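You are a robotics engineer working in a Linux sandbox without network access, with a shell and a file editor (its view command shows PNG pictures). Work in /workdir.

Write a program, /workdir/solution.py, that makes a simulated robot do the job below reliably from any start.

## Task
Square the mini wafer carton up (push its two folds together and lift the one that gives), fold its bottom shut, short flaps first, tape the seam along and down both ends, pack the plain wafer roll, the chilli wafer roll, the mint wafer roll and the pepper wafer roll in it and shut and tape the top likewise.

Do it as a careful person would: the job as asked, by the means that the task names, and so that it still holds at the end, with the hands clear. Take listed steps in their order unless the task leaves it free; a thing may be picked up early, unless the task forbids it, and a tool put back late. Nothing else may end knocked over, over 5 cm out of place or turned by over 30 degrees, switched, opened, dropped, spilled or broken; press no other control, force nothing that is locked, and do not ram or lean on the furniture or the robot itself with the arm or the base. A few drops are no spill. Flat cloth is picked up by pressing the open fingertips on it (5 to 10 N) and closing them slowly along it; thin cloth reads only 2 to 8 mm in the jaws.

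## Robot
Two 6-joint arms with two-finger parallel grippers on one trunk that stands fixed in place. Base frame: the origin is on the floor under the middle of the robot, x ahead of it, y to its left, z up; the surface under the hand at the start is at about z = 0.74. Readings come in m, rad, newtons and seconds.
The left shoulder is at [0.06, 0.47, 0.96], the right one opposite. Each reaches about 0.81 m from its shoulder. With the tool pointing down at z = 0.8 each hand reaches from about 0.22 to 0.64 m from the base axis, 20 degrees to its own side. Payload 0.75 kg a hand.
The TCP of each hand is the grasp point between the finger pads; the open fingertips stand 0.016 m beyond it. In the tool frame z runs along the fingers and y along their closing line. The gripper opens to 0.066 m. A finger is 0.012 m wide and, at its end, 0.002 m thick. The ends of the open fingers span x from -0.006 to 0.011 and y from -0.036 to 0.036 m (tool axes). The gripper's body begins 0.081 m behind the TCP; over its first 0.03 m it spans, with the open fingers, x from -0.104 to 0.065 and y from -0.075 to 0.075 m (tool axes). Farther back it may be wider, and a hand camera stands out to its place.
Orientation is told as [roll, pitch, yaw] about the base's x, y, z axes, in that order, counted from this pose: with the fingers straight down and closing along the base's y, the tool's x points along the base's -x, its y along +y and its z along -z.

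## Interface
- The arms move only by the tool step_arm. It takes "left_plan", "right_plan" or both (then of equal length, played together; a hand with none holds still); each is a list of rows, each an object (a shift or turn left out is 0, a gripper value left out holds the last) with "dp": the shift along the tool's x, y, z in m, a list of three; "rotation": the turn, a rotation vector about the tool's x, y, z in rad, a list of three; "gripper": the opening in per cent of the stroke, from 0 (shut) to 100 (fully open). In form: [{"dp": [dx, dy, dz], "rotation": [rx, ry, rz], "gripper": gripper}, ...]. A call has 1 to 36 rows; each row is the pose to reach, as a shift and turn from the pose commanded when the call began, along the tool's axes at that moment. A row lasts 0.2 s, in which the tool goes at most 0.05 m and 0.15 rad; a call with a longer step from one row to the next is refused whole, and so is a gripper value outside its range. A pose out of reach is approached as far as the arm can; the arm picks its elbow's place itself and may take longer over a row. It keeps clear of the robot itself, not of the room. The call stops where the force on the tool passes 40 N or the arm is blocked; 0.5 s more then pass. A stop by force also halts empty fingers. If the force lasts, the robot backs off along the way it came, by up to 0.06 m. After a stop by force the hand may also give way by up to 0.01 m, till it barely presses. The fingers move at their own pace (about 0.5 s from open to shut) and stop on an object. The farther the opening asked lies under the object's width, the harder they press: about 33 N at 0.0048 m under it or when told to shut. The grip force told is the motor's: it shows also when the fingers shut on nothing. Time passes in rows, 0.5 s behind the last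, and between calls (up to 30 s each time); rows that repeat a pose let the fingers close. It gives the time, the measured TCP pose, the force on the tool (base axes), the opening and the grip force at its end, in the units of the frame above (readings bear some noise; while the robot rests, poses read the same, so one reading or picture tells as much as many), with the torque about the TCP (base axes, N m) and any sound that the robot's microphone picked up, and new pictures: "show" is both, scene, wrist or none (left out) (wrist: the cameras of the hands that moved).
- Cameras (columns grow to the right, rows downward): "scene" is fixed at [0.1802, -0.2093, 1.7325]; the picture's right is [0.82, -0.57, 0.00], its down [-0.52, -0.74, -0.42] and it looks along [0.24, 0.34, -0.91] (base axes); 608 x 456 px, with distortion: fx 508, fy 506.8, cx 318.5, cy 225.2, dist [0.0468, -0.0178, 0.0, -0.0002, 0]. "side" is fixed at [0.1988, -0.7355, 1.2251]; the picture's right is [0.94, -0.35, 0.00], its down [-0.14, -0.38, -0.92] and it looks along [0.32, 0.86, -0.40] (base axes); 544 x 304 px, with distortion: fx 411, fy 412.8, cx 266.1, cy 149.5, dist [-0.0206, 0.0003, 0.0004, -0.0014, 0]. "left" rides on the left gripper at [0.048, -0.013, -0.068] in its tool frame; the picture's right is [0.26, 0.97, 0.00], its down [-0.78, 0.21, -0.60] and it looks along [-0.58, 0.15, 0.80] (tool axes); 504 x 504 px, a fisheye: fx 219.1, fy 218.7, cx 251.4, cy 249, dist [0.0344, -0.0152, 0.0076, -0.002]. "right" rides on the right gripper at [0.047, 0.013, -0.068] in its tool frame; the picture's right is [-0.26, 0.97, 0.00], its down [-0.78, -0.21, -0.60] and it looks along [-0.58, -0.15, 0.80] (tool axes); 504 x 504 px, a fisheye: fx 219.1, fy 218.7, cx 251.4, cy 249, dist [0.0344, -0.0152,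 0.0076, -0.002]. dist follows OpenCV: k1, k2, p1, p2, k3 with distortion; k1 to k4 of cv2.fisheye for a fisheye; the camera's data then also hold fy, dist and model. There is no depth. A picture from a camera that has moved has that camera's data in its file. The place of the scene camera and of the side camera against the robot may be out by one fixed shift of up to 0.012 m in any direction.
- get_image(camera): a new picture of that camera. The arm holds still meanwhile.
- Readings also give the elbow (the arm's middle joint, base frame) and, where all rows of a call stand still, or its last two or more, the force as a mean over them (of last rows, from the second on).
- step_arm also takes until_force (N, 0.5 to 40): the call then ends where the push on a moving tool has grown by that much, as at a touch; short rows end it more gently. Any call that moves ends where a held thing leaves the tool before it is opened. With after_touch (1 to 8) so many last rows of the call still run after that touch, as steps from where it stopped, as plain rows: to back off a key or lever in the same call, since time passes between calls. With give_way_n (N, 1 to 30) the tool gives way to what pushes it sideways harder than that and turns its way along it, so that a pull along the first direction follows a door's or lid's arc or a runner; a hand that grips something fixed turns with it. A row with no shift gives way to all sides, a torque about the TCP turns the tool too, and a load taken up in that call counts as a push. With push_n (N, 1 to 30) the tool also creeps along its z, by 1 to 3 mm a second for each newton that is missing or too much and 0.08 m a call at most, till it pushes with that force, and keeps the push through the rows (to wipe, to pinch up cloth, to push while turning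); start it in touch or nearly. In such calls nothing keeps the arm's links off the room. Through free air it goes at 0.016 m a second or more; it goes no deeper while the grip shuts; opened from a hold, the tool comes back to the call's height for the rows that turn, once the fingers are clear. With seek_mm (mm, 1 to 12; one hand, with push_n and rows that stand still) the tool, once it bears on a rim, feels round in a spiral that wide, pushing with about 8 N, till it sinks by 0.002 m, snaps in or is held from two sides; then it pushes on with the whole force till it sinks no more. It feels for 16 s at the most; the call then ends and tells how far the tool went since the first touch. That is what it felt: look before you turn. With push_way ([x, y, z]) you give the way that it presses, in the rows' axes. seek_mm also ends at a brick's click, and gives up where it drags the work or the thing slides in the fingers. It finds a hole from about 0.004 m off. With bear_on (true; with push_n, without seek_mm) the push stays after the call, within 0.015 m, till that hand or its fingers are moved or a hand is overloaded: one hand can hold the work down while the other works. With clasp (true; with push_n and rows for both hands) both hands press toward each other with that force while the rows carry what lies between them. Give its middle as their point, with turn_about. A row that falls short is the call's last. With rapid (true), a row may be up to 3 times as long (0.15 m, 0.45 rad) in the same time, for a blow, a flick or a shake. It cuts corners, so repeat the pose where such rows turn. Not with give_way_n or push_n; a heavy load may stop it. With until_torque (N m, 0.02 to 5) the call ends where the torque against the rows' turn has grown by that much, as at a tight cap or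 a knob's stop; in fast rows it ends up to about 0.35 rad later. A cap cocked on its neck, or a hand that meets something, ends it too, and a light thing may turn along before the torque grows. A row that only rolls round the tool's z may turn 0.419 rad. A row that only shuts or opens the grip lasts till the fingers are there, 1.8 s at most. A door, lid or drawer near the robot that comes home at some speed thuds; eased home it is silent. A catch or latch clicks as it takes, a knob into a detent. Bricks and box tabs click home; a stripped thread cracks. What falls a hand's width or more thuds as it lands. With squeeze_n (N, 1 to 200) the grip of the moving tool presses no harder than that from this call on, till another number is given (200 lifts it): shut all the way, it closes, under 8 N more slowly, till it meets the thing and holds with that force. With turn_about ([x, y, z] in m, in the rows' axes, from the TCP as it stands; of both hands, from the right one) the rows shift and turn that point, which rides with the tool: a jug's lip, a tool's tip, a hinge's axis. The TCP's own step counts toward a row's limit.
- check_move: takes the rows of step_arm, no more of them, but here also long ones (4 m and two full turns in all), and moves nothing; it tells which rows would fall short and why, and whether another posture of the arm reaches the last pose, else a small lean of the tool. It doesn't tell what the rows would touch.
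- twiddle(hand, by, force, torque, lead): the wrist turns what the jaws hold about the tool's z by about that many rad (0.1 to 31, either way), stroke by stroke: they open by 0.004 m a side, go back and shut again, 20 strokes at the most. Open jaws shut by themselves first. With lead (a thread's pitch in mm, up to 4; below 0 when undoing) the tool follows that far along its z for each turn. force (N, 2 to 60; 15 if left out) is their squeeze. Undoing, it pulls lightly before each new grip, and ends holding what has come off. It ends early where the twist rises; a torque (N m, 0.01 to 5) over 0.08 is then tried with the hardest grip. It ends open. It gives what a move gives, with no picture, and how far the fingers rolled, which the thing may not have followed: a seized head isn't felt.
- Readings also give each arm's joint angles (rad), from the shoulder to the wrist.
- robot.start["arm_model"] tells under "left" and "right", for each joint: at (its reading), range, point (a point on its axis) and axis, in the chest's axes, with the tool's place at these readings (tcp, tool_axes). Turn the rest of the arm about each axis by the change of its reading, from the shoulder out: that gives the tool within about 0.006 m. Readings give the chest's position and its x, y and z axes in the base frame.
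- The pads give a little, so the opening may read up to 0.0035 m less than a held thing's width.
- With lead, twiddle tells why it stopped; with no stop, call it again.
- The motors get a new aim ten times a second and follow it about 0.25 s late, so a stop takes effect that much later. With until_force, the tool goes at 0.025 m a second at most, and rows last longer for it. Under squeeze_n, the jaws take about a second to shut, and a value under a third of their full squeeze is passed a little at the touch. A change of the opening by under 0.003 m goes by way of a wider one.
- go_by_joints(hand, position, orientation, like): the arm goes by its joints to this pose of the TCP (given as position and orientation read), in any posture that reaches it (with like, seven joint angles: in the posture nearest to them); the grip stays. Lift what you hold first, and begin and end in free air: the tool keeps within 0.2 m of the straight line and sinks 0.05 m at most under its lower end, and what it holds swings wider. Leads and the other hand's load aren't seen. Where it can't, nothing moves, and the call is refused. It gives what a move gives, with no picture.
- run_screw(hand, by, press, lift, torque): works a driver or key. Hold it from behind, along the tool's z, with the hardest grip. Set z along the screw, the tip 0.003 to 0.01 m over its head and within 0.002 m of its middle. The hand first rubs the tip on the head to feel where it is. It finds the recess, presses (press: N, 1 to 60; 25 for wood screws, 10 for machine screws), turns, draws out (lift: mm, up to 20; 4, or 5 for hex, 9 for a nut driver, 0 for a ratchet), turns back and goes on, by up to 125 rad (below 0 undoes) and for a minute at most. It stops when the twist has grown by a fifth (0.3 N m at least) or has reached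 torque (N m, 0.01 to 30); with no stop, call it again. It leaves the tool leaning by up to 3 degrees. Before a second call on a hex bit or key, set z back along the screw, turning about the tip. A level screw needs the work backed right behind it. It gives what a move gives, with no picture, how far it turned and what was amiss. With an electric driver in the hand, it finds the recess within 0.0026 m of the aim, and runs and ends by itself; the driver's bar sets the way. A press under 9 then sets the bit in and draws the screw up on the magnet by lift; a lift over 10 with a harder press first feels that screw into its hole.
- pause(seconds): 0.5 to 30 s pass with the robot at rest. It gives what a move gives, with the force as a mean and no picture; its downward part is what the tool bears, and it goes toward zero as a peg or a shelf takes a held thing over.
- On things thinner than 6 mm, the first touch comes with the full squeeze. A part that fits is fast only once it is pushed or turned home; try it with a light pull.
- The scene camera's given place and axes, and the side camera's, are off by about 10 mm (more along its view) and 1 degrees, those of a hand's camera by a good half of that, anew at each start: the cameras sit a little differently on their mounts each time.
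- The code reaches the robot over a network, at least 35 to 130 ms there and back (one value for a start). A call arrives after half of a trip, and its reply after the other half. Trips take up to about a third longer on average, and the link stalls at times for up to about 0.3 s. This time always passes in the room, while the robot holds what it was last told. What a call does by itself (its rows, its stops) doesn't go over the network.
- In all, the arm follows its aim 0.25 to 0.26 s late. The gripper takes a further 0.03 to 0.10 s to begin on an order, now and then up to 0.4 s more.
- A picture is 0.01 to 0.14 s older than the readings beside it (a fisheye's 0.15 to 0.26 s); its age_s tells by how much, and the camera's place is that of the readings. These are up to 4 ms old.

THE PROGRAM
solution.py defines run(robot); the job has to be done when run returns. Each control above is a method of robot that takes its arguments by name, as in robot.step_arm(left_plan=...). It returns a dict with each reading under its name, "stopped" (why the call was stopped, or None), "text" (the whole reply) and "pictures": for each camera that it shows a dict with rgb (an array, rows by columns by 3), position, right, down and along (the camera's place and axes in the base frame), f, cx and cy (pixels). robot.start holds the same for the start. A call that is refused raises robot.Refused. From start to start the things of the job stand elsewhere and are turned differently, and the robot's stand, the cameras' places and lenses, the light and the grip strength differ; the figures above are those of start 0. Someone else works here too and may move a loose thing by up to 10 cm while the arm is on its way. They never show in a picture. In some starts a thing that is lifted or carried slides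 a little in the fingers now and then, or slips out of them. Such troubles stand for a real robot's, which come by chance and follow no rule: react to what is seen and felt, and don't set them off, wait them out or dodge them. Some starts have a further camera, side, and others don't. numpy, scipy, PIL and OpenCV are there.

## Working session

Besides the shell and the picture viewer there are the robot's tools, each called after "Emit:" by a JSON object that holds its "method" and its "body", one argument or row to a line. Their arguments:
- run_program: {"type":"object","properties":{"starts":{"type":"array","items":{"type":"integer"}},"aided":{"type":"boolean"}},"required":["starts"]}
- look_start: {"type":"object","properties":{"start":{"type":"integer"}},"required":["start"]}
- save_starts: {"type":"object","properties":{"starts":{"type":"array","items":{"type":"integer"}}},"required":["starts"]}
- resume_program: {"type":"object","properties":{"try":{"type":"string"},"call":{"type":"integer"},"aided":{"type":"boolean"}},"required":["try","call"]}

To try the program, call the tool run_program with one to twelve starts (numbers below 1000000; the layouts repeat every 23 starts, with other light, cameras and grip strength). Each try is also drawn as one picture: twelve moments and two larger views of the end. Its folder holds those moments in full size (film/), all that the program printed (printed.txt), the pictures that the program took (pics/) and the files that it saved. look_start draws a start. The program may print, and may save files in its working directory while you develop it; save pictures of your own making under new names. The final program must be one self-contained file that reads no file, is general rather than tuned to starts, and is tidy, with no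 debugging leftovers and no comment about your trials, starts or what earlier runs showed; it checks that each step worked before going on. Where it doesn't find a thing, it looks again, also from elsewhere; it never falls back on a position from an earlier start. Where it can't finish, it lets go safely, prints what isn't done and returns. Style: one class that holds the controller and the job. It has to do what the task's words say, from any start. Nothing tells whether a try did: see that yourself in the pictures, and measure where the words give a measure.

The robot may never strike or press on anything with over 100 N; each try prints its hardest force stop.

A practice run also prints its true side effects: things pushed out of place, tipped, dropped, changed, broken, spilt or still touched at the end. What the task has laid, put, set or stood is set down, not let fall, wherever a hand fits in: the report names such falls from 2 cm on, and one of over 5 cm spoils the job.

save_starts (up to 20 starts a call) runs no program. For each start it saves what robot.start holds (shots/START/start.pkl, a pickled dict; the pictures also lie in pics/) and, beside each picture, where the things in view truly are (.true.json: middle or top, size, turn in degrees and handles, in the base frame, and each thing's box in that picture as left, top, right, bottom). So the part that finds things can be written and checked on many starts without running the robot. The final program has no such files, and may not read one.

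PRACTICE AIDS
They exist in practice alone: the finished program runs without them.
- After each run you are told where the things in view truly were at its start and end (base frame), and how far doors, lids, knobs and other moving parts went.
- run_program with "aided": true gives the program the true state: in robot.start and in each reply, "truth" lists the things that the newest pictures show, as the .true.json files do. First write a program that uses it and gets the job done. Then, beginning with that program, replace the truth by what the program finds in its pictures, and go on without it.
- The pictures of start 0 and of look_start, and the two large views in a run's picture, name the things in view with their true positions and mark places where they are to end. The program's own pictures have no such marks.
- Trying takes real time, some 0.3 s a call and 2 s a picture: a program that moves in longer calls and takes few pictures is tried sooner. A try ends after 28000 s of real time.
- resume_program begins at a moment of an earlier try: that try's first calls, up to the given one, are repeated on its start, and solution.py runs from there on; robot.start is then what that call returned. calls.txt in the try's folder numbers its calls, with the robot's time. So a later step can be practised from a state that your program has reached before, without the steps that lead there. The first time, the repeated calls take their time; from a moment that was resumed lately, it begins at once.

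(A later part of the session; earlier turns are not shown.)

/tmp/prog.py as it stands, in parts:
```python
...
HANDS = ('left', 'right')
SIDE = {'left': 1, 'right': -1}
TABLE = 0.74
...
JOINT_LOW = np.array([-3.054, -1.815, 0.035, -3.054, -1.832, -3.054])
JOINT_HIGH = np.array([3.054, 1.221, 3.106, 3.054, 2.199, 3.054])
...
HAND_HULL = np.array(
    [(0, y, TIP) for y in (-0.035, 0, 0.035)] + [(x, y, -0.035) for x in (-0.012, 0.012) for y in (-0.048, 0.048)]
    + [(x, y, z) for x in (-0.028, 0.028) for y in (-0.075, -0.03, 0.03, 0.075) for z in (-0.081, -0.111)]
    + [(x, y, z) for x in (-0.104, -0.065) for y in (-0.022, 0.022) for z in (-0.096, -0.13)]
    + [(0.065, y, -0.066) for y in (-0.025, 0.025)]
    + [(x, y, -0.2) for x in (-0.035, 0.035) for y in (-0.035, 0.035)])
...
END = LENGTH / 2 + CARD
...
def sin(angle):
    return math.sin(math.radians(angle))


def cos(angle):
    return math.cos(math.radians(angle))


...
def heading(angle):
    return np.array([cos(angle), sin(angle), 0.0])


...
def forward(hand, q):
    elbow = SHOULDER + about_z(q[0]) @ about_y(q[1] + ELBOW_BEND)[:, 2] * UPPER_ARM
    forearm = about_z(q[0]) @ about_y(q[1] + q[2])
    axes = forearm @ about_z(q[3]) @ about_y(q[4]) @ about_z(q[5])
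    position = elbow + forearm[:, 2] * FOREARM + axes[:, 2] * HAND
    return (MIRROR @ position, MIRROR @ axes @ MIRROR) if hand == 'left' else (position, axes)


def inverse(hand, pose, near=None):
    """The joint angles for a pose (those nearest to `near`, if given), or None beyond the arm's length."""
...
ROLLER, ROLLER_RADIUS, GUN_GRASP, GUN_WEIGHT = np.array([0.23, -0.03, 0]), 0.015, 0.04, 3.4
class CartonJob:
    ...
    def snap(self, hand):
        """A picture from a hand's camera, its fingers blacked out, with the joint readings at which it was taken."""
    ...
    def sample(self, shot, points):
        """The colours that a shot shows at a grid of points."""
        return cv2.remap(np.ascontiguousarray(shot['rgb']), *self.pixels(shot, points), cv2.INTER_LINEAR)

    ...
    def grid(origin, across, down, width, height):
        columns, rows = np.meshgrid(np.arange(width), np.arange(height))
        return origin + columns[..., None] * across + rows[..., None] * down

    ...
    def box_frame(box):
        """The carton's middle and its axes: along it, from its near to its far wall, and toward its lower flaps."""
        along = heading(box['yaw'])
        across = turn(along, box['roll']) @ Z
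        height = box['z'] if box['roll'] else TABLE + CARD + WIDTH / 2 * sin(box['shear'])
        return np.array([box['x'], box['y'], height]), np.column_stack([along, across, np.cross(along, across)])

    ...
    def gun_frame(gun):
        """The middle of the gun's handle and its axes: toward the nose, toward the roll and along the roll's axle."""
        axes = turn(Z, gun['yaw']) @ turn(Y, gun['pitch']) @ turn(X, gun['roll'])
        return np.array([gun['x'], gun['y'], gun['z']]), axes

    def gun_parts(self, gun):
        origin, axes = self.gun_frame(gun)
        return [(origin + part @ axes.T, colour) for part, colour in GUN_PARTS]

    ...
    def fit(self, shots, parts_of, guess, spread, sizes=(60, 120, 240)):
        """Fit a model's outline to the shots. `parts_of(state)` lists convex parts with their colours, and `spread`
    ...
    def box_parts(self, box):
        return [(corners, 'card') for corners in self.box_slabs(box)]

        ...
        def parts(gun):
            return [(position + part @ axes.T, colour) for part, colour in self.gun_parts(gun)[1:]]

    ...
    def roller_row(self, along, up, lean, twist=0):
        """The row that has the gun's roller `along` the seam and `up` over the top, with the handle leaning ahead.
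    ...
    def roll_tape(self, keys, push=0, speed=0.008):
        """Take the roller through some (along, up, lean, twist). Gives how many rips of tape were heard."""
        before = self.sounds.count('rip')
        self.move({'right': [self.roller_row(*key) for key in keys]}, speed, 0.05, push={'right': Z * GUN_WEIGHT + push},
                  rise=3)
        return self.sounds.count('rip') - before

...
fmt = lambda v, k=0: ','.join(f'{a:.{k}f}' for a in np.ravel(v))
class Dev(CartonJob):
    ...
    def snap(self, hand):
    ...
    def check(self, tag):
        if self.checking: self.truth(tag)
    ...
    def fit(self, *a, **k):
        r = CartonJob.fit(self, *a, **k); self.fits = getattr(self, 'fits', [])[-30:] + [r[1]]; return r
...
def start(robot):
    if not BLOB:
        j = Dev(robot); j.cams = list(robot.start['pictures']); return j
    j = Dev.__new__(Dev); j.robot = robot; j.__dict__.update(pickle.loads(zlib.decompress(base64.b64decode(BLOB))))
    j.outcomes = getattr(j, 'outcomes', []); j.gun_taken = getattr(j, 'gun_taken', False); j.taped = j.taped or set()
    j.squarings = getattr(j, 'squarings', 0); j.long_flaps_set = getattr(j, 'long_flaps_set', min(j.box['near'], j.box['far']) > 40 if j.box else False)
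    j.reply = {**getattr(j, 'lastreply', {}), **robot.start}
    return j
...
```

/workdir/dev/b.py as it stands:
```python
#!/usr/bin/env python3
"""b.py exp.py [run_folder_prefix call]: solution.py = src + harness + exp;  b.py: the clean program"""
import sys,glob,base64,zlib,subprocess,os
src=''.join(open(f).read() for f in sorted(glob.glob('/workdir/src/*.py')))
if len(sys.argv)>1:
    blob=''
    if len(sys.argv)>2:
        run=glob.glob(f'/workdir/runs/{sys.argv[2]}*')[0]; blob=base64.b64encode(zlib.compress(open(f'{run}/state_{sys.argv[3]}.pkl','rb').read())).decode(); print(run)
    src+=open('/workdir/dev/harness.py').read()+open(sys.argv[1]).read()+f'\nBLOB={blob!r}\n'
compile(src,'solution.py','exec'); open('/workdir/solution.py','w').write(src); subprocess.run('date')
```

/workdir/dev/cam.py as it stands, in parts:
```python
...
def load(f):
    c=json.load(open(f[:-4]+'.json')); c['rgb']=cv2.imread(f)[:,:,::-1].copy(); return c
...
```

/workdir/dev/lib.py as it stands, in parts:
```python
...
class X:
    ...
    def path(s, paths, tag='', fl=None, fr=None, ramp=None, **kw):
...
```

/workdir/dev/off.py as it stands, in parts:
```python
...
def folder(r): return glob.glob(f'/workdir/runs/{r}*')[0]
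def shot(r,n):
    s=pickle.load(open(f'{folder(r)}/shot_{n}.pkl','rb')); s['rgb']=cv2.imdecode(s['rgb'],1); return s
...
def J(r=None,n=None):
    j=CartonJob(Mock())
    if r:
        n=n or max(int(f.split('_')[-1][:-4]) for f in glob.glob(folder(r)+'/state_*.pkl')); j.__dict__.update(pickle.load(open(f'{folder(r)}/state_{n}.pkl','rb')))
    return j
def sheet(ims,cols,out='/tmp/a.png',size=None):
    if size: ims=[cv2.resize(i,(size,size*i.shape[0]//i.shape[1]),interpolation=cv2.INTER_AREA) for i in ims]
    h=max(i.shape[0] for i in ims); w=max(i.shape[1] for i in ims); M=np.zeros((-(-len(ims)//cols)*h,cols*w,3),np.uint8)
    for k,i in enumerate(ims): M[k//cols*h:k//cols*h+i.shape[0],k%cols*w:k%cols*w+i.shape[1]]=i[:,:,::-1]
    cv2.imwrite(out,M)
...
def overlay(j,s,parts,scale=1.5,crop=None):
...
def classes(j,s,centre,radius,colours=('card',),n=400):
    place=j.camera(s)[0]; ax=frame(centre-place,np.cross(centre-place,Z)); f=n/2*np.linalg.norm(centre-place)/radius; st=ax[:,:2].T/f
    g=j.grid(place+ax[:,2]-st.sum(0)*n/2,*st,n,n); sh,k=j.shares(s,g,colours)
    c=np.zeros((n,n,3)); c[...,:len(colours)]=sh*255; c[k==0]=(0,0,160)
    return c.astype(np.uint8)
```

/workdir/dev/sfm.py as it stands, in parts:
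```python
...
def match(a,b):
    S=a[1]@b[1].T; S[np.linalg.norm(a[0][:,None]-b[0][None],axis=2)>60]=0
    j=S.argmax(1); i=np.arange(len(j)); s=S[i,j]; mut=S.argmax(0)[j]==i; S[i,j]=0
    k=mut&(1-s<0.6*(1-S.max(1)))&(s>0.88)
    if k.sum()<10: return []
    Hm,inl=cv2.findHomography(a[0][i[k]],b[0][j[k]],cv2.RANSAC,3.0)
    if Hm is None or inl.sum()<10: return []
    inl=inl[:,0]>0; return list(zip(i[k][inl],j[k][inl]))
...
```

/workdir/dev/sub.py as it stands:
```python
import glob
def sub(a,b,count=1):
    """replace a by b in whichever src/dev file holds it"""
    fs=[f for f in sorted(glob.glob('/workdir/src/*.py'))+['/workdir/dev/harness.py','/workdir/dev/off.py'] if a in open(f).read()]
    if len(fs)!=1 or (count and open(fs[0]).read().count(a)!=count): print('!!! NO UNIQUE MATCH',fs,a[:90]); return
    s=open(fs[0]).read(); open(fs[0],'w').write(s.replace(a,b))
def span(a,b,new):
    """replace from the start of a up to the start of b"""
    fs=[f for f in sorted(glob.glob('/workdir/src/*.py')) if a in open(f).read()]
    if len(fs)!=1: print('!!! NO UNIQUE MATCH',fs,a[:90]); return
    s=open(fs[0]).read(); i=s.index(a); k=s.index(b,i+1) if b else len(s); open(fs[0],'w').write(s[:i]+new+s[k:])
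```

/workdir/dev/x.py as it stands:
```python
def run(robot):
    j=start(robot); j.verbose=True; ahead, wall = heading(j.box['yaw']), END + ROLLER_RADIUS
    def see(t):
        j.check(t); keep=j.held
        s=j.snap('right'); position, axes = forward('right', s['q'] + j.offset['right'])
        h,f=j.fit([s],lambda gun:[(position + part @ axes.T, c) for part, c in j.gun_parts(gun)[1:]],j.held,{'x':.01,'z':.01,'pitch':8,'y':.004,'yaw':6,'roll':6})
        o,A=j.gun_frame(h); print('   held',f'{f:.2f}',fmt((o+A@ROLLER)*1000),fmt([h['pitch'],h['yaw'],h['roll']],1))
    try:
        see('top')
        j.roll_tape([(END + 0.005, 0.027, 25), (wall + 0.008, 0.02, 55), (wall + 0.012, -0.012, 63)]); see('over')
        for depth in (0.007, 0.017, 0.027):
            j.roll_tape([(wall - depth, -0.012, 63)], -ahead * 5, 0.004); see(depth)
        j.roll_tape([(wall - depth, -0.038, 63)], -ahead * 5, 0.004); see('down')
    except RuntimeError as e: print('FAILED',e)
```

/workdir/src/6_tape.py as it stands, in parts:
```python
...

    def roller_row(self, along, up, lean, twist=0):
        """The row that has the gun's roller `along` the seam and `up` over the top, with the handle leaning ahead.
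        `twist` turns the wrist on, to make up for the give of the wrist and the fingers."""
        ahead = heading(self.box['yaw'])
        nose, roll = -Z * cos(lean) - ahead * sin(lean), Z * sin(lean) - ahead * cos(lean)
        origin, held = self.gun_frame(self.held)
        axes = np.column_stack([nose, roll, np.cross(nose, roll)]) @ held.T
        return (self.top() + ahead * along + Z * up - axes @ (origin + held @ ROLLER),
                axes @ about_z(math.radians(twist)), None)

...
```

View /tmp/a.png

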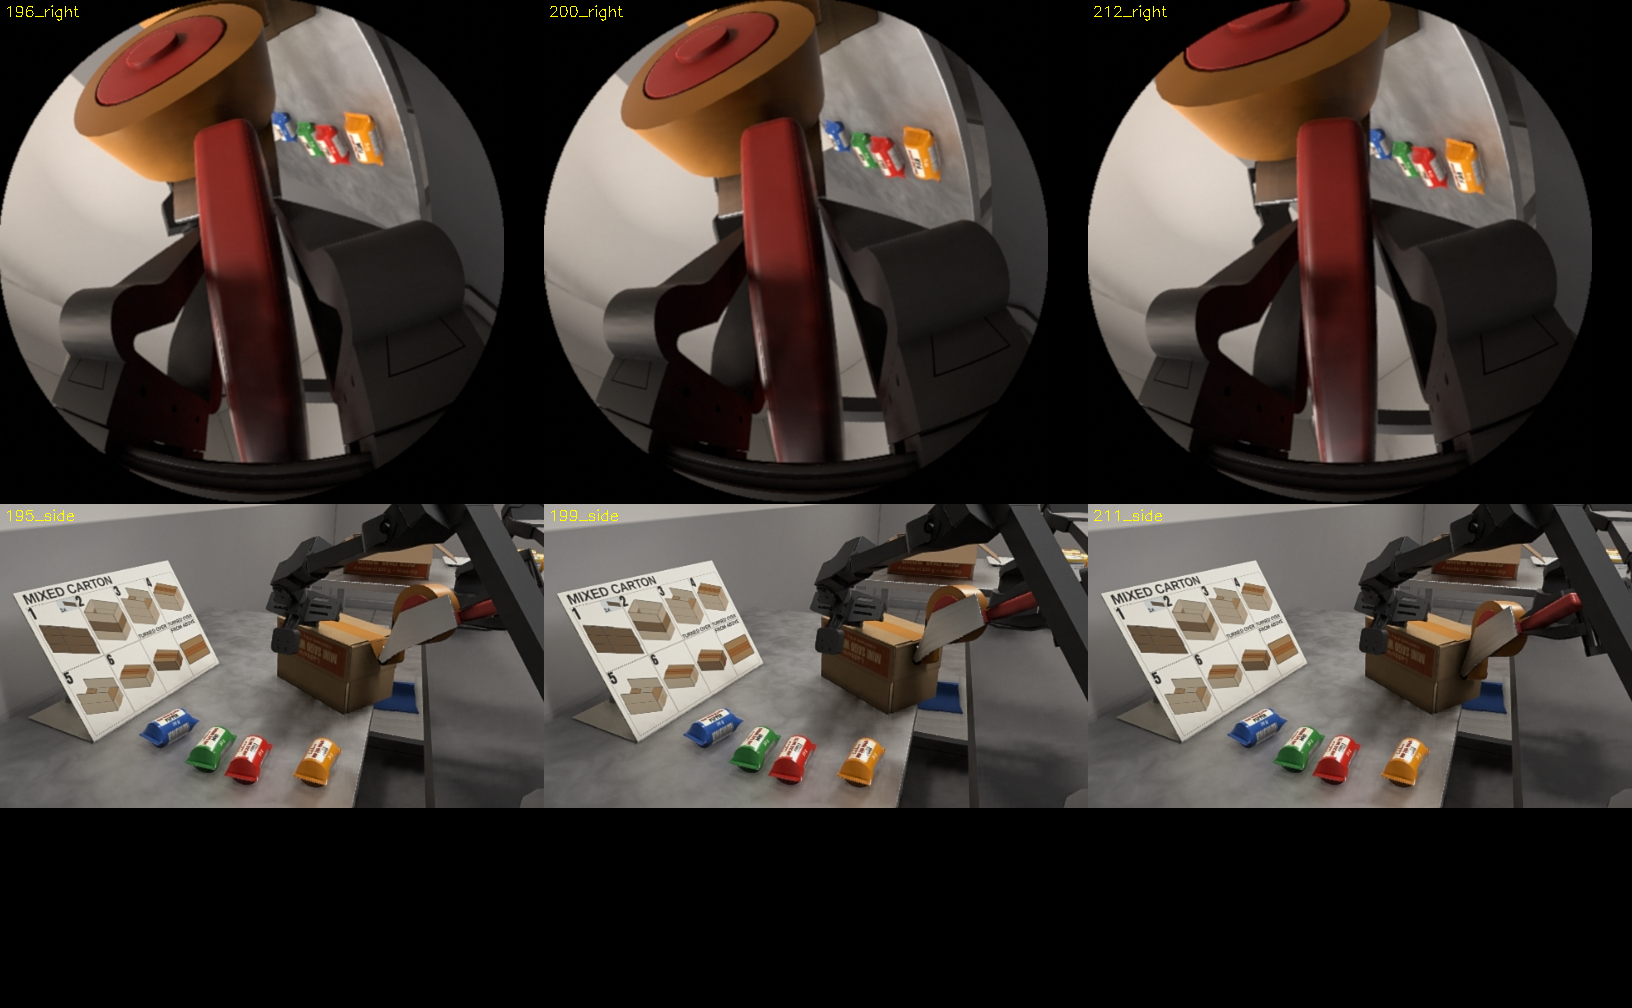

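```bash
cd /workdir; cat > /tmp/a.py <<'EOF'
import sys; sys.path.insert(0,'/workdir/dev')
from off import *
r='090_start0'; ims=[]
j=J(r,126); g0=dict(j.gun); print(g0)
def rect(s,g,z,x0=-0.08,x1=0.27,k=2000):
    o,A=j.gun_frame(g); P=j.grid(o+A@[x0,0.1,z],A[:,0]/k,-A[:,1]/k,int((x1-x0)*k),int(0.17*k)); im=np.ascontiguousarray(j.sample(s,P))
    for x in np.arange(-0.08,0.27,0.02):
        for y in np.arange(-0.06,0.1,0.02): cv2.circle(im,(int((x-x0)*k),int((0.1-y)*k)),2 if abs(x)>1e-6 and abs(y)>1e-6 else 3,(0,255,0) if abs(x-0.2)>1e-6 else (0,0,255),-1)
    return im
ims+=[rect(shot(r,126),g0,0.025),rect(shot(r,124),g0,0.025)]
j=J(r,186); g=dict(x=0.489+0.005,y=-0.502,z=0.761,yaw=152,pitch=-4,roll=180)
print(j.gun_frame(g))
ims+=[rect(shot(r,n),g,-0.028) for n in (178,180,182,186)]
sheet(ims,2)
EOF
python /tmp/a.py
```

```text
{'x': np.float64(0.2941876084873285), 'y': np.float64(-0.36131631197944647), 'z': 0.769, 'yaw': np.float64(10.522216454519402), 'pitch': 0, 'roll': 0}
(array([ 0.494, -0.502,  0.761]), array([[-0.8808,  0.4695, -0.0616],
       [ 0.4683,  0.8829,  0.0327],
       [ 0.0698,  0.    , -0.9976]]))
```

View /tmp/a.png

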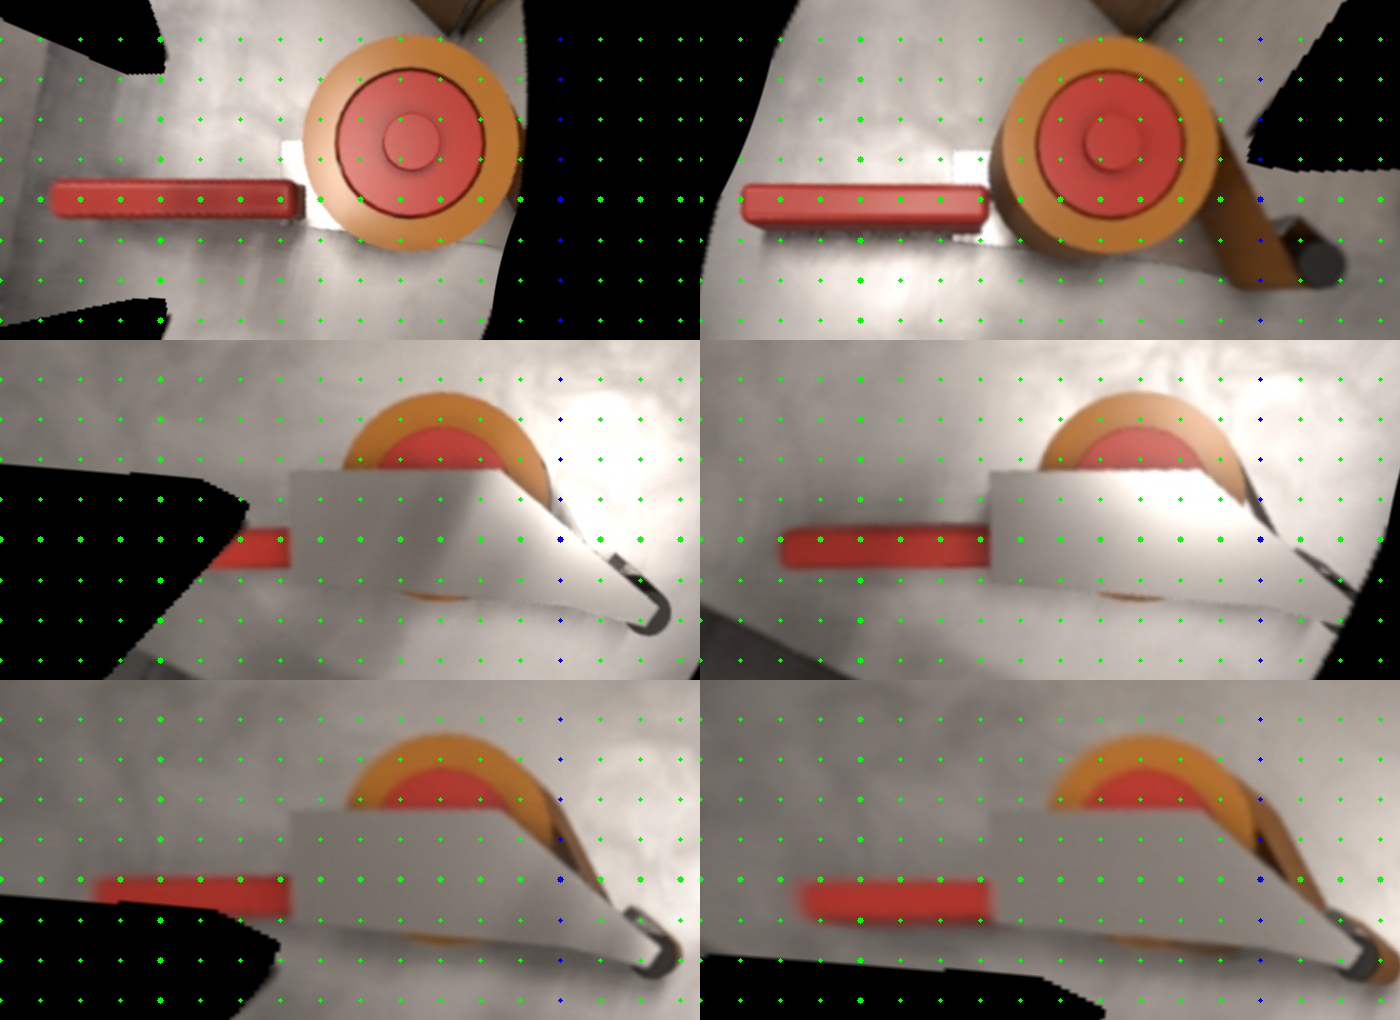

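```bash
cd /workdir; cat > /tmp/e.py <<'EOF'
from sub import *
sub('''    def roller_row(self, along, up, lean, twist=0):''','''    def roller_row(self, along, up, lean, twist=0, skew=0):''')
sub('''        ahead = heading(self.box['yaw'])
        nose, roll = -Z * cos(lean) - ahead * sin(lean), Z * sin(lean) - ahead * cos(lean)
''','''        ahead, way = heading(self.box['yaw']), heading(self.box['yaw'] + skew)
        nose, roll = -Z * cos(lean) - way * sin(lean), Z * sin(lean) - way * cos(lean)
''')
EOF
PYTHONPATH=dev python /tmp/e.py
cat > dev/t.py <<'EOF'
def see(j,t):
    j.check(t)
    s=j.snap('right'); position, axes = forward('right', s['q'] + j.offset['right'])
    h,f=j.fit([s],lambda gun:[(position + part @ axes.T, c) for part, c in j.gun_parts(gun)[1:]],j.held,{'x':.01,'z':.01,'pitch':8,'y':.004,'yaw':6,'roll':6})
    o,A=j.gun_frame(h); print('   held',f'{f:.2f}',fmt((o+A@ROLLER)*1000),fmt([h['pitch'],h['yaw'],h['roll']],1))
Dev.describe=lambda s,T: ''
EOF
cat dev/t.py - > dev/x.py <<'EOF'
def run(robot):
    j=start(robot); j.verbose=True; ahead, wall = heading(j.box['yaw']), END + ROLLER_RADIUS
    try:
        j.roll_tape([(END + 0.005, 0.027, 25), (wall + 0.008, 0.02, 55,0,4), (wall + 0.012, -0.005, 66,0,7)]); see(j,'over')
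        for depth in (0.007, 0.014, 0.021,0.028):
            r=j.roll_tape([(wall - depth, -0.005, 66,-depth*150,7)], -ahead * 5, 0.004); see(j,depth)
            if r: break
        j.roll_tape([(wall - depth, -0.034, 66,-depth*150,7)], -ahead * 5, 0.004); see(j,'down')
    except RuntimeError as e: print('FAILED',e)
EOF
python dev/b.py dev/x.py 090_start6 155
```

```text
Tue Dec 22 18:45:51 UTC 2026
/workdir/runs/090_start6
```

Emit:
{"method": "resume_program", "body": {
  "try": "090_start6",
  "call": 155,
  "aided": true
}}

```text
start 6: the program ran to its end; ended at 371 s after 20 calls; force stops 0; side effects: mixed case back bottom is still touched; tape gun is still touched; tape gun does not stay where it was left; picture: runs/092_start6/film.png
truly, at the start (base frame, m): mini wafer carton middle [0.478, 0.049, 0.742], turned -107.0 degrees; plain wafer roll middle [0.341, 0.245, 0.765], turned -95.0 degrees; mini wafer carton inside top [0.445, 0.059, 0.816], turned -107.0 degrees; chilli wafer roll middle [0.451, 0.276, 0.765], turned -87.0 degrees; mint wafer roll middle [0.522, 0.27, 0.765], turned -89.0 degrees; pepper wafer roll middle [0.626, 0.236, 0.765], turned -108.0 degrees; mini wafer carton back bottom flap middle [0.361, -0.066, 0.751], turned to 0.0 degrees (shut 90.0, open 0.0); mini wafer carton back wall middle [0.435, -0.089, 0.751], turned to 178.0 degrees (shut 90.0, open 0.0); mini wafer carton front bottom flap middle [0.404, 0.072, 0.742], turned to 0.0 degrees (shut 90.0, open 0.0); mini wafer carton left bottom flap middle [0.422, 0.116, 0.748], turned to 0.0 degrees (shut 90.0, open 0.0); mini wafer carton back top flap middle [0.509, -0.112, 0.751], turned to 0.0 degrees (shut 90.0, open 0.0); mini wafer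 carton left wall middle [0.492, 0.095, 0.748], turned to 2.0 degrees (shut 90.0, open 0.0); mini wafer carton front top flap middle [0.552, 0.026, 0.742], turned to 0.0 degrees (shut 90.0, open 0.0); mini wafer carton left top flap middle [0.563, 0.073, 0.748], turned to 0.0 degrees (shut 90.0, open 0.0); red tape gun middle [0.484, -0.376, 0.769], turned 10.0 degrees
truly, at the end (base frame, m): mini wafer carton middle [0.338, -0.154, 0.854], turned -36.0 degrees; plain wafer roll middle [0.341, 0.245, 0.765], turned -95.0 degrees; mini wafer carton inside top [0.381, -0.094, 0.889], turned -36.0 degrees; chilli wafer roll middle [0.451, 0.276, 0.765], turned -87.0 degrees; mint wafer roll middle [0.522, 0.27, 0.765], turned -89.0 degrees; pepper wafer roll middle [0.626, 0.236, 0.765], turned -108.0 degrees; mini wafer carton back bottom flap middle [0.405, -0.066, 0.894], turned to 90.3 degrees (shut 90.0, open 0.0); mini wafer carton back wall middle [0.427, -0.036, 0.854], turned to 91.2 degrees (shut 90.0, open 0.0); red tape gun middle [0.188, 0.02, 0.949], turned -35.0 degrees; mini wafer carton left bottom flap middle [0.313, -0.046, 0.891], turned to 90.0 degrees (shut 90.0, open 0.0); mini wafer carton front bottom flap middle [0.359, -0.124, 0.894], turned to 90.2 degrees (shut 90.0, open 0.0); mini wafer carton right bottom flap middle [0.451, -0.144, 0.891], turned to 90.0 degrees (shut 90.0, open 0.0); mini wafer carton back top flap middle [0.427, -0.036, 0.776], turned to 0.2 degrees (shut 90.0, open 0.0); mini wafer carton left wall middle [0.284, -0.023, 0.854], turned to 88.8 degrees (shut 90.0, open 0.0); mini wafer carton right wall middle [0.481, -0.166, 0.854], turned to 88.8 degrees (shut 90.0, open 0.0); mini wafer carton left top flap middle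 [0.284, -0.024, 0.78], turned to -0.0 degrees (shut 90.0, open 0.0)
truly, parts that move: mini wafer carton back bottom flap turns from 90 (shut) to 0 (open) degrees: 0 at the start, 0 to 90.3 on the way, 90.3 at the end; mini wafer carton back wall turns from 90 (shut) to 0 (open) degrees: 178 at the start, 91.2 to 178 on the way, 91.2 at the end; mini wafer carton front bottom flap turns from 90 (shut) to 0 (open) degrees: 0 at the start, 0 to 90.3 on the way, 90.2 at the end; mini wafer carton left bottom flap turns from 90 (shut) to 0 (open) degrees: 0 at the start, 0 to 90 on the way, 90 at the end; mini wafer carton back top flap turns from 90 (shut) to 0 (open) degrees: 0 at the start, 0 to 0.3 on the way, 0.2 at the end; mini wafer carton left wall turns from 90 (shut) to 0 (open) degrees: 2 at the start, 2 to 88.8 on the way, 88.8 at the end; mini wafer carton front top flap turns from 90 (shut) to 0 (open) degrees: 0 at the start, 0 to 0 on the way, 0 at the end; mini wafer carton left top flap turns from 90 (shut) to 0 (open) degrees: 0 at the start, 0 to 0 on the way, -0 at the end
#156 run |r 132,92,990 e=-1,-2,-3 F=0,-2,-3 g=22/16 
#158 over  roller 161,10,-21 est 152,4,-12 g=21.8/16
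   held 0.89 145,37,135 -46.6,5.6,175.6
#160 run |r 156,78,989 e=7,-4,-5 F=-2,7,-6 g=23/18 
#162 0.007  roller 137,16,-27 est 124,4,-10 g=22.6/18
   held 0.89 149,42,133 -45.0,5.3,177.9
#164 run |r 160,75,989 e=6,-3,-4 F=-4,6,-6 g=23/19 
#166 0.014  roller 138,20,-34 est 118,5,-8 g=22.9/19
   held 0.87 149,52,129 -43.7,9.3,177.1
#168 run |r 160,72,990 e=1,-1,-3 F=-4,9,-5 g=24/20 heard: rip
#170 0.021  roller 139,24,-36 est 116,4,-8 g=23.5/20
   held 0.85 149,56,128 -43.1,11.1,176.9
#172 run |r 162,71,965 e=2,-2,0 F=-4,3,-2 g=24/20 heard: rip
#174 down  roller 138,27,-63 est 114,3,-33 g=23.9/20
   held 0.85 150,58,123 -41.6,11.5,178.1
```

```bash
cd /workdir; cat > /tmp/a.py <<'EOF'
import sys; sys.path.insert(0,'/workdir/dev')
from off import *
j=J('090_start3',140); j.offset={h:np.zeros(6) for h in HANDS}; wall=END+0.0125; print(j.held)
j.box.update(x=0.383,y=-0.094,yaw=144)
for z in (0.854,0.783):
  j.box['z']=z; print('z',z)
  for al,up,leans in ((-wall-0.02,-0.04,(-35,-25,-10,0)),(-wall,0.03,(-25,-10,10)),(-END,0.0125,(-10,0,9,15)),(-0.015,0.0125,(0,9)),(END,0.0125,(5,10,15,25)),(wall,-0.05,(55,63,70,78))):
    s=f'{al:.3f} '
    for L in leans:
        row=j.roller_row(al,up,L); q=inverse('right',row)
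        if q is None: s+=f'| {L}: far '; continue
        m=np.minimum(q-JOINT_LOW,JOINT_HIGH-q); P=row[0]+np.vstack([HAND_HULL,j.load['right']])@row[1].T
        deck=np.maximum(P[:,0]-0.16,P[:,2]-0.83).min(); leaf=((0.62-P[:,0])*sin(60)+(P[:,2]-TABLE)*cos(60)).min()
        s+=f'| {L}: m{m.argmin()}={m.min():.2f} q4={q[4]:.2f} deck{deck*1000:.0f} leaf{leaf*1000:.0f} '
    print(s)
EOF
python /tmp/a.py
```

```text
{'x': np.float64(-0.012922122146397446), 'y': np.float64(-0.0007319023059520844), 'z': np.float64(-0.03212776426972904), 'yaw': np.float64(1.0240510254029784), 'pitch': np.float64(-49.54579589007789), 'roll': np.float64(179.1645220205635)}
z 0.854
-0.156 | -35: m1=0.38 q4=1.48 deck330 leaf46 | -25: m1=0.58 q4=1.32 deck328 leaf64 | -10: m1=0.82 q4=1.06 deck301 leaf92 | 0: m1=0.95 q4=0.89 deck275 leaf108 
-0.136 | -25: m1=0.62 q4=1.45 deck312 leaf113 | -10: m1=0.86 q4=1.23 deck309 leaf141 | 10: m1=1.07 q4=0.95 deck299 leaf174 
-0.124 | -10: m1=0.89 q4=1.15 deck299 leaf141 | 0: m1=1.01 q4=1.01 deck284 leaf157 | 9: m1=1.09 q4=0.89 deck282 leaf172 | 15: m1=1.12 q4=0.83 deck278 leaf183 
-0.015 | 0: m1=1.14 q4=0.90 deck210 leaf233 | 9: m1=1.17 q4=0.86 deck209 leaf248 
0.124 | 5: m1=1.14 q4=0.93 deck97 leaf339 | 10: m1=1.11 q4=0.98 deck97 leaf347 | 15: m1=1.07 q4=1.03 deck96 leaf356 | 25: m1=0.99 q4=1.15 deck96 leaf372 
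0.136 | 55: m1=0.54 q4=1.42 deck71 leaf354 | 63: m1=0.41 q4=1.51 deck64 leaf354 | 70: m1=0.29 q4=1.58 deck56 leaf354 | 78: m1=0.16 q4=1.65 deck22 leaf354 
z 0.783
-0.156 | -35: m1=0.35 q4=1.35 deck330 leaf11 | -25: m1=0.55 q4=1.17 deck328 leaf28 | -10: m1=0.78 q4=0.89 deck301 leaf56 | 0: m1=0.90 q4=0.70 deck264 leaf72 
-0.136 | -25: m1=0.65 q4=1.26 deck312 leaf77 | -10: m1=0.87 q4=1.02 deck292 leaf106 | 10: m1=1.07 q4=0.71 deck254 leaf138 
-0.124 | -10: m1=0.88 q4=0.95 deck275 leaf106 | 0: m1=0.99 q4=0.79 deck249 leaf121 | 9: m1=1.07 q4=0.66 deck238 leaf137 | 15: m1=1.10 q4=0.60 deck228 leaf147 
-0.015 | 0: m1=1.11 q4=0.67 deck210 leaf198 | 9: m1=1.14 q4=0.63 deck209 leaf213 
0.124 | 5: m1=1.11 q4=0.71 deck97 leaf303 | 10: m1=1.09 q4=0.77 deck97 leaf312 | 15: m1=1.05 q4=0.84 deck96 leaf320 | 25: m1=0.96 q4=0.98 deck96 leaf337 
0.136 | 55: m1=0.44 q4=1.36 deck30 leaf319 | 63: m1=0.30 q4=1.46 deck14 leaf319 | 70: m1=0.16 q4=1.55 deck-15 leaf319 | 78: m1=0.00 q4=1.63 deck-49 leaf319 
```

```bash
cd /workdir; cat > dev/tabs.py <<'EOF'
import sys; sys.path.insert(0,'/workdir/dev')
from off import *
import re
ims=[]
for r in sys.argv[1:]:
    last=-99
    for line in open(folder(r)+'/notes.txt'):
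        m=re.match(r'#(\d+) (bare|rips)',line)
        if not m: continue
        if m[2]=='rips': want=True; continue
        if not want: continue
        want=False; n=int(m[1]); j=J(r,n); al=heading(j.box['yaw']); ac=heading(j.box['yaw']-90); parts=[]
        for k,h in ((n,'right'),(n-1,'left')):
            s=shot(r,k); o=j.top()+al*SIDE[h]*END
            im=np.ascontiguousarray(j.sample(s,j.grid(o-ac*0.06+Z*0.005,ac/1000,-Z/1000,120,100))); im=np.clip(im*(140/im.mean()),0,255).astype(np.uint8)
            for d in (25,45,65,85): im[d,:8]=(0,255,0)
            im[:6,60]=(0,255,0); parts.append(im)
        top=[j.sample(shot(r,k),j.grid(j.top()-ac*0.06+al*SIDE[h]*0.125,ac/1000,-al*SIDE[h]/1000,120,125)) for k,h in ((n,'right'),(n-1,'left'))]
        im=np.vstack([parts[0][::-1],top[0],top[1][::-1],parts[1]]).copy(); cv2.putText(im,f'{r[4:].replace("start","")}#{n}',(2,228),0,0.45,(0,255,0),1); ims.append(np.pad(im,((0,4),(0,4),(0,0))))
sheet(ims,12)
EOF
python dev/tabs.py 090_start3 090_start5 090_start6 088_start0
```

```text
(no output)
```

View /tmp/a.png

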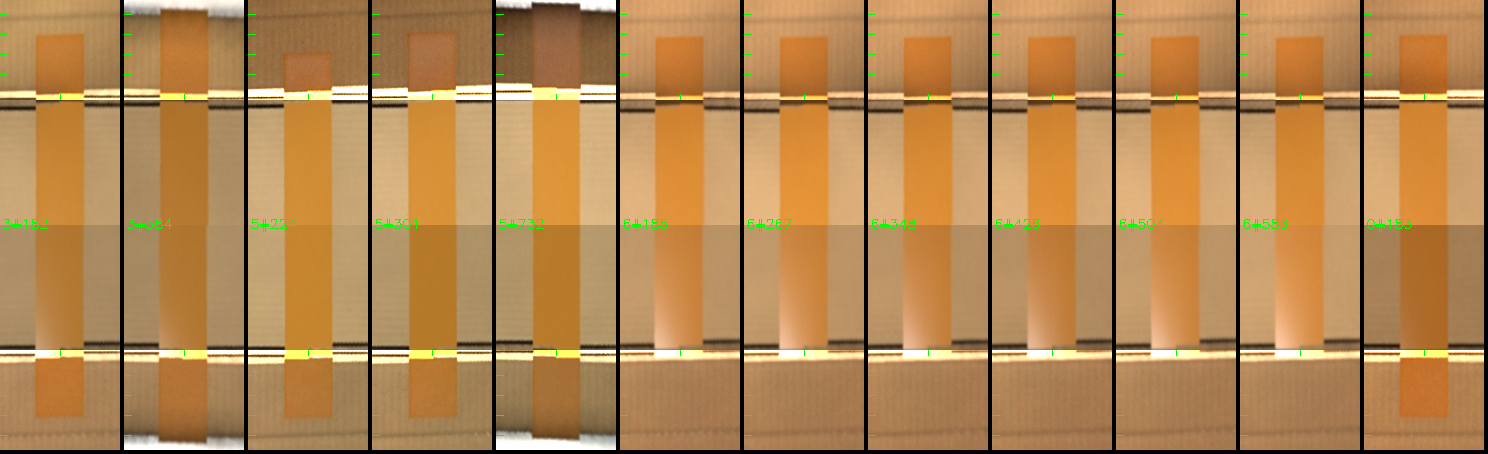

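```bash
cd /workdir; cat > /tmp/a.py <<'EOF'
import sys; sys.path.insert(0,'/workdir/dev')
from off import *
ims=[]
for r,st,ns in (('090_start3',285,(284,285)),('090_start5',406,(405,406))):
    j=J(r,st); j.box.update(left=56,right=56)
    for n in ns:
        s=shot(r,n); a=overlay(j,s,j.box_parts(j.box)[1::3],1.5); k=380/max(a.shape[:2]); ims+=[cv2.resize(a,None,fx=k,fy=k),classes(j,s,j.box_frame(j.box)[0],0.21,n=380)]
        print(r,n,[round(float(j.fit([s],j.box_parts,{**j.box,'left':a,'right':b},{'x':.02,'y':.02,'yaw':5})[1]),2) for a,b in ((56,56),(56,0),(0,56),(0,0))])
sheet(ims,4)
EOF
python /tmp/a.py
```

```text
090_start3 284 [0.97, 0.91, 0.95, 0.88]
090_start3 285 [0.99, 0.96, 0.85, 0.84]
090_start5 405 [0.84, 0.75, 0.84, 0.74]
090_start5 406 [0.87, 0.87, 0.77, 0.76]
```

View /tmp/a.png

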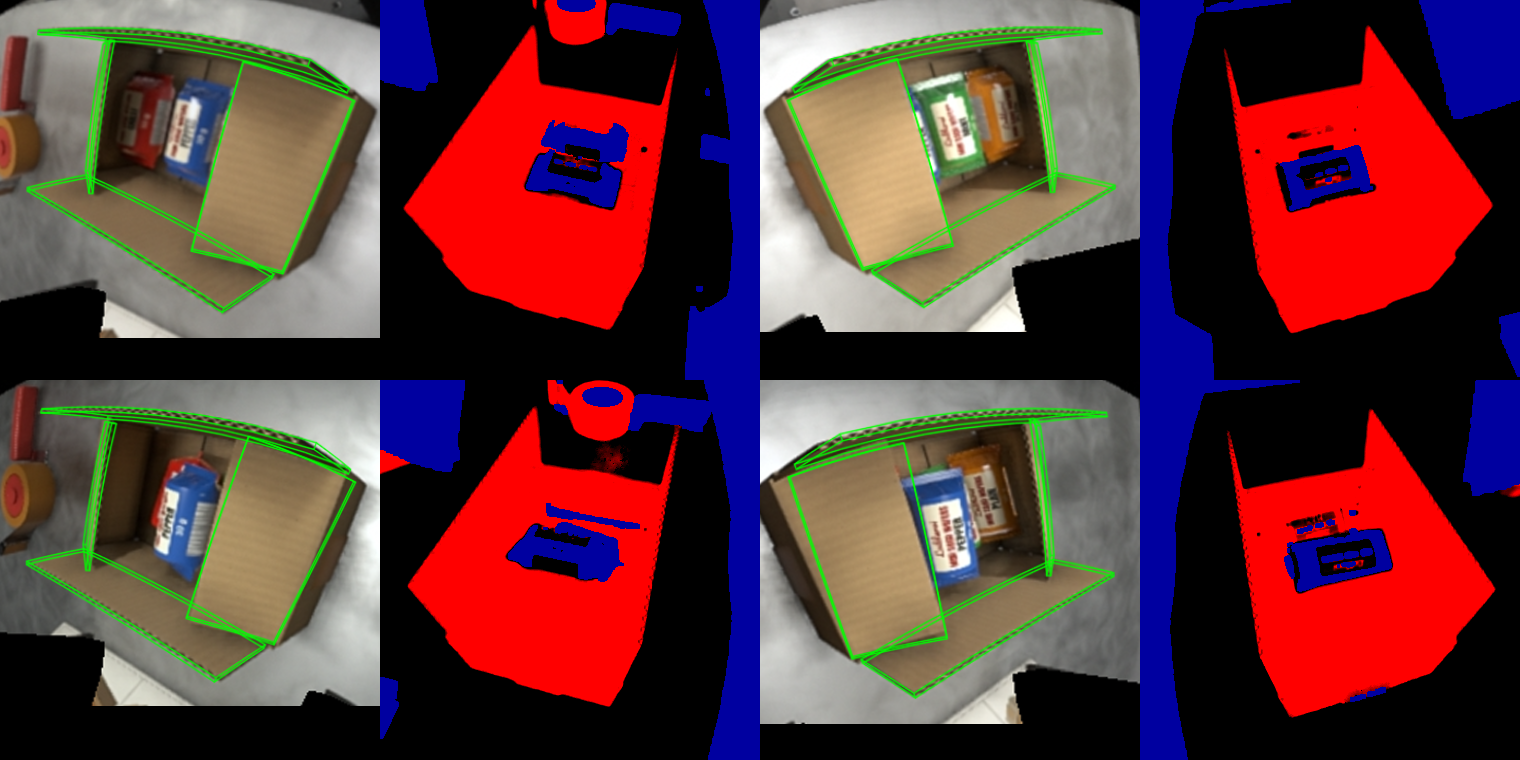

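```bash
cd /workdir; grep "^#\(34[7-9]\|35[0-9]\|36[6-9]\|37[0-6]\|38[4-9]\|39[0-3]\) " runs/090_start5/moves.txt | cut -c1-120;  grep "^#\(23[0-9]\) " runs/090_start3/moves.txt | cut -c1-120; cat > /tmp/a.py <<'EOF'
import sys; sys.path.insert(0,'/workdir/dev')
from off import *
r='090_start5'; ims=[]
for n in (342,353,359,370,376,393):
    s=shot(r,n); ims.append(s['rgb'][40:420,60:440]); print(n,{k[:5]:(v['centre'],v['yaw']) for k,v in s['T'].items() if 'roll' in k})
sheet(ims,3)
EOF
python /tmp/a.py
```

```text
#347 travel |l 337,294,860 e=-1,-1,2 F=0,-1,1 g=66/0 
#349 take_roll |l 338,294,758 e=-0,0,0 F=0,-1,1 g=66/0 
#350 take_roll |l 337,295,757 e=-1,2,-1 F=0,0,2 g=48/10 
#351 take_roll |l 339,293,940 e=0,-1,2 F=0,1,-3 g=48/10 
#352 travel |l 401,-17,934 e=-1,2,-1 F=-2,5,-1 g=48/10 
#354 lay_roll |l 401,-43,812 e=-2,2,-3 F=0,-2,1 g=48/10 
#355 lay_roll |l 403,-42,764 e=1,2,0 F=-1,1,3 g=48/10 
#356 let_go |l 403,-42,763 e=0,3,-0 F=1,-2,2 g=58/0 
#357 lay_roll |l 403,19,935 e=1,2,-0 F=2,-5,0 g=58/0 
#358 see_packed |l 403,19,935 e=1,2,-0 F=-0,0,-0 g=66/0 
#366 take_roll |l 424,299,757 e=-1,2,-1 F=-0,0,2 g=66/0 
#367 take_roll |l 423,300,756 e=-2,2,-2 F=-2,1,2 g=48/10 
#368 take_roll |l 425,297,940 e=0,-0,3 F=0,0,-2 g=48/10 
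#369 travel |l 403,37,932 e=1,0,-3 F=1,-1,1 g=48/11 
#371 lay_roll |l 403,53,814 e=1,2,-1 F=1,-0,1 g=48/10 
#372 lay_roll |l 408,29,792 e=5,-13,29 F=-2,0,20 g=48/10 
#373 let_go |l 408,26,793 e=5,-16,29 F=-1,-2,19 g=57/0 
#374 lay_roll |l 402,16,934 e=-0,-1,-1 F=-3,5,-1 g=58/0 
#375 see_packed |l 402,16,934 e=-0,-1,-1 F=-1,1,-0 g=66/0 
#384 take_roll |l 526,327,757 e=-0,0,-1 F=1,-1,3 g=49/10 
#385 take_roll |l 525,326,942 e=-1,-1,4 F=-2,0,-3 g=49/10 
#386 travel |l 404,22,934 e=1,1,-2 F=-2,4,-1 g=49/10 
#388 lay_roll |l 401,25,812 e=-2,2,-3 F=0,-1,1 g=49/10 
#389 lay_roll |l 418,-10,790 e=15,-1,27 F=-1,12,19 g=48/11 
#390 let_go |l 417,-14,793 e=13,-5,29 F=-0,6,20 g=57/0 
#391 lay_roll |l 403,16,936 e=0,-1,1 F=-1,-0,-2 g=58/0 
#392 see_packed |l 403,16,940 e=0,-1,5 F=2,-4,-0 g=66/0 
#230 take_roll |l 373,288,758 e=1,-1,-0 F=0,-0,1 g=66/0 
#231 take_roll |l 371,289,756 e=-1,1,-2 F=0,0,1 g=48/10 
#232 take_roll |l 372,287,938 e=-0,-1,1 F=1,0,-3 g=48/10 
#233 travel |l 404,-21,933 e=0,-1,-2 F=-3,5,-2 g=48/10 
#235 lay_roll |l 402,-44,810 e=-1,2,-5 F=1,-1,1 g=48/10 
#236 lay_roll |l 406,-43,767 e=3,3,3 F=-2,5,7 g=48/9 
#237 let_go |l 406,-44,767 e=3,2,4 F=-0,1,-0 g=58/0 
#238 lay_roll |l 403,16,933 e=-0,0,-2 F=4,-6,-0 g=58/0 
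#239 see_packed |l 403,18,932 e=-0,2,-3 F=2,-4,-1 g=66/0 
342 {'plain': ([0.37, 0.076, 0.772], -178.0), 'chill': ([0.336, 0.269, 0.765], -85.0), 'mint ': ([0.425, 0.275, 0.765], -80.0), 'peppe': ([0.524, 0.305, 0.765], -82.0)}
353 {'plain': ([0.37, 0.076, 0.772], -178.0), 'chill': ([0.37, -0.014, 0.944], -179.0), 'mint ': ([0.425, 0.275, 0.765], -80.0), 'peppe': ([0.524, 0.305, 0.765], -82.0)}
359 {'plain': ([0.37, 0.077, 0.772], -179.0), 'chill': ([0.37, 0.025, 0.769], -178.0), 'mint ': ([0.425, 0.275, 0.765], -80.0), 'peppe': ([0.524, 0.305, 0.765], -82.0)}
370 {'plain': ([0.37, 0.077, 0.772], -179.0), 'chill': ([0.37, 0.025, 0.769], -178.0), 'mint ': ([0.371, 0.04, 0.94], -179.0), 'peppe': ([0.524, 0.305, 0.765], -82.0)}
376 {'plain': ([0.37, 0.082, 0.772], -163.0), 'chill': ([0.369, 0.002, 0.769], 171.0), 'mint ': ([0.386, 0.041, 0.799], -175.0), 'peppe': ([0.524, 0.305, 0.765], -82.0)}
393 {'plain': ([0.37, 0.085, 0.772], -174.0), 'chill': ([0.37, -0.041, 0.771], 175.0), 'mint ': ([0.38, 0.031, 0.769], -176.0), 'peppe': ([0.383, -0.004, 0.805], -180.0)}
```

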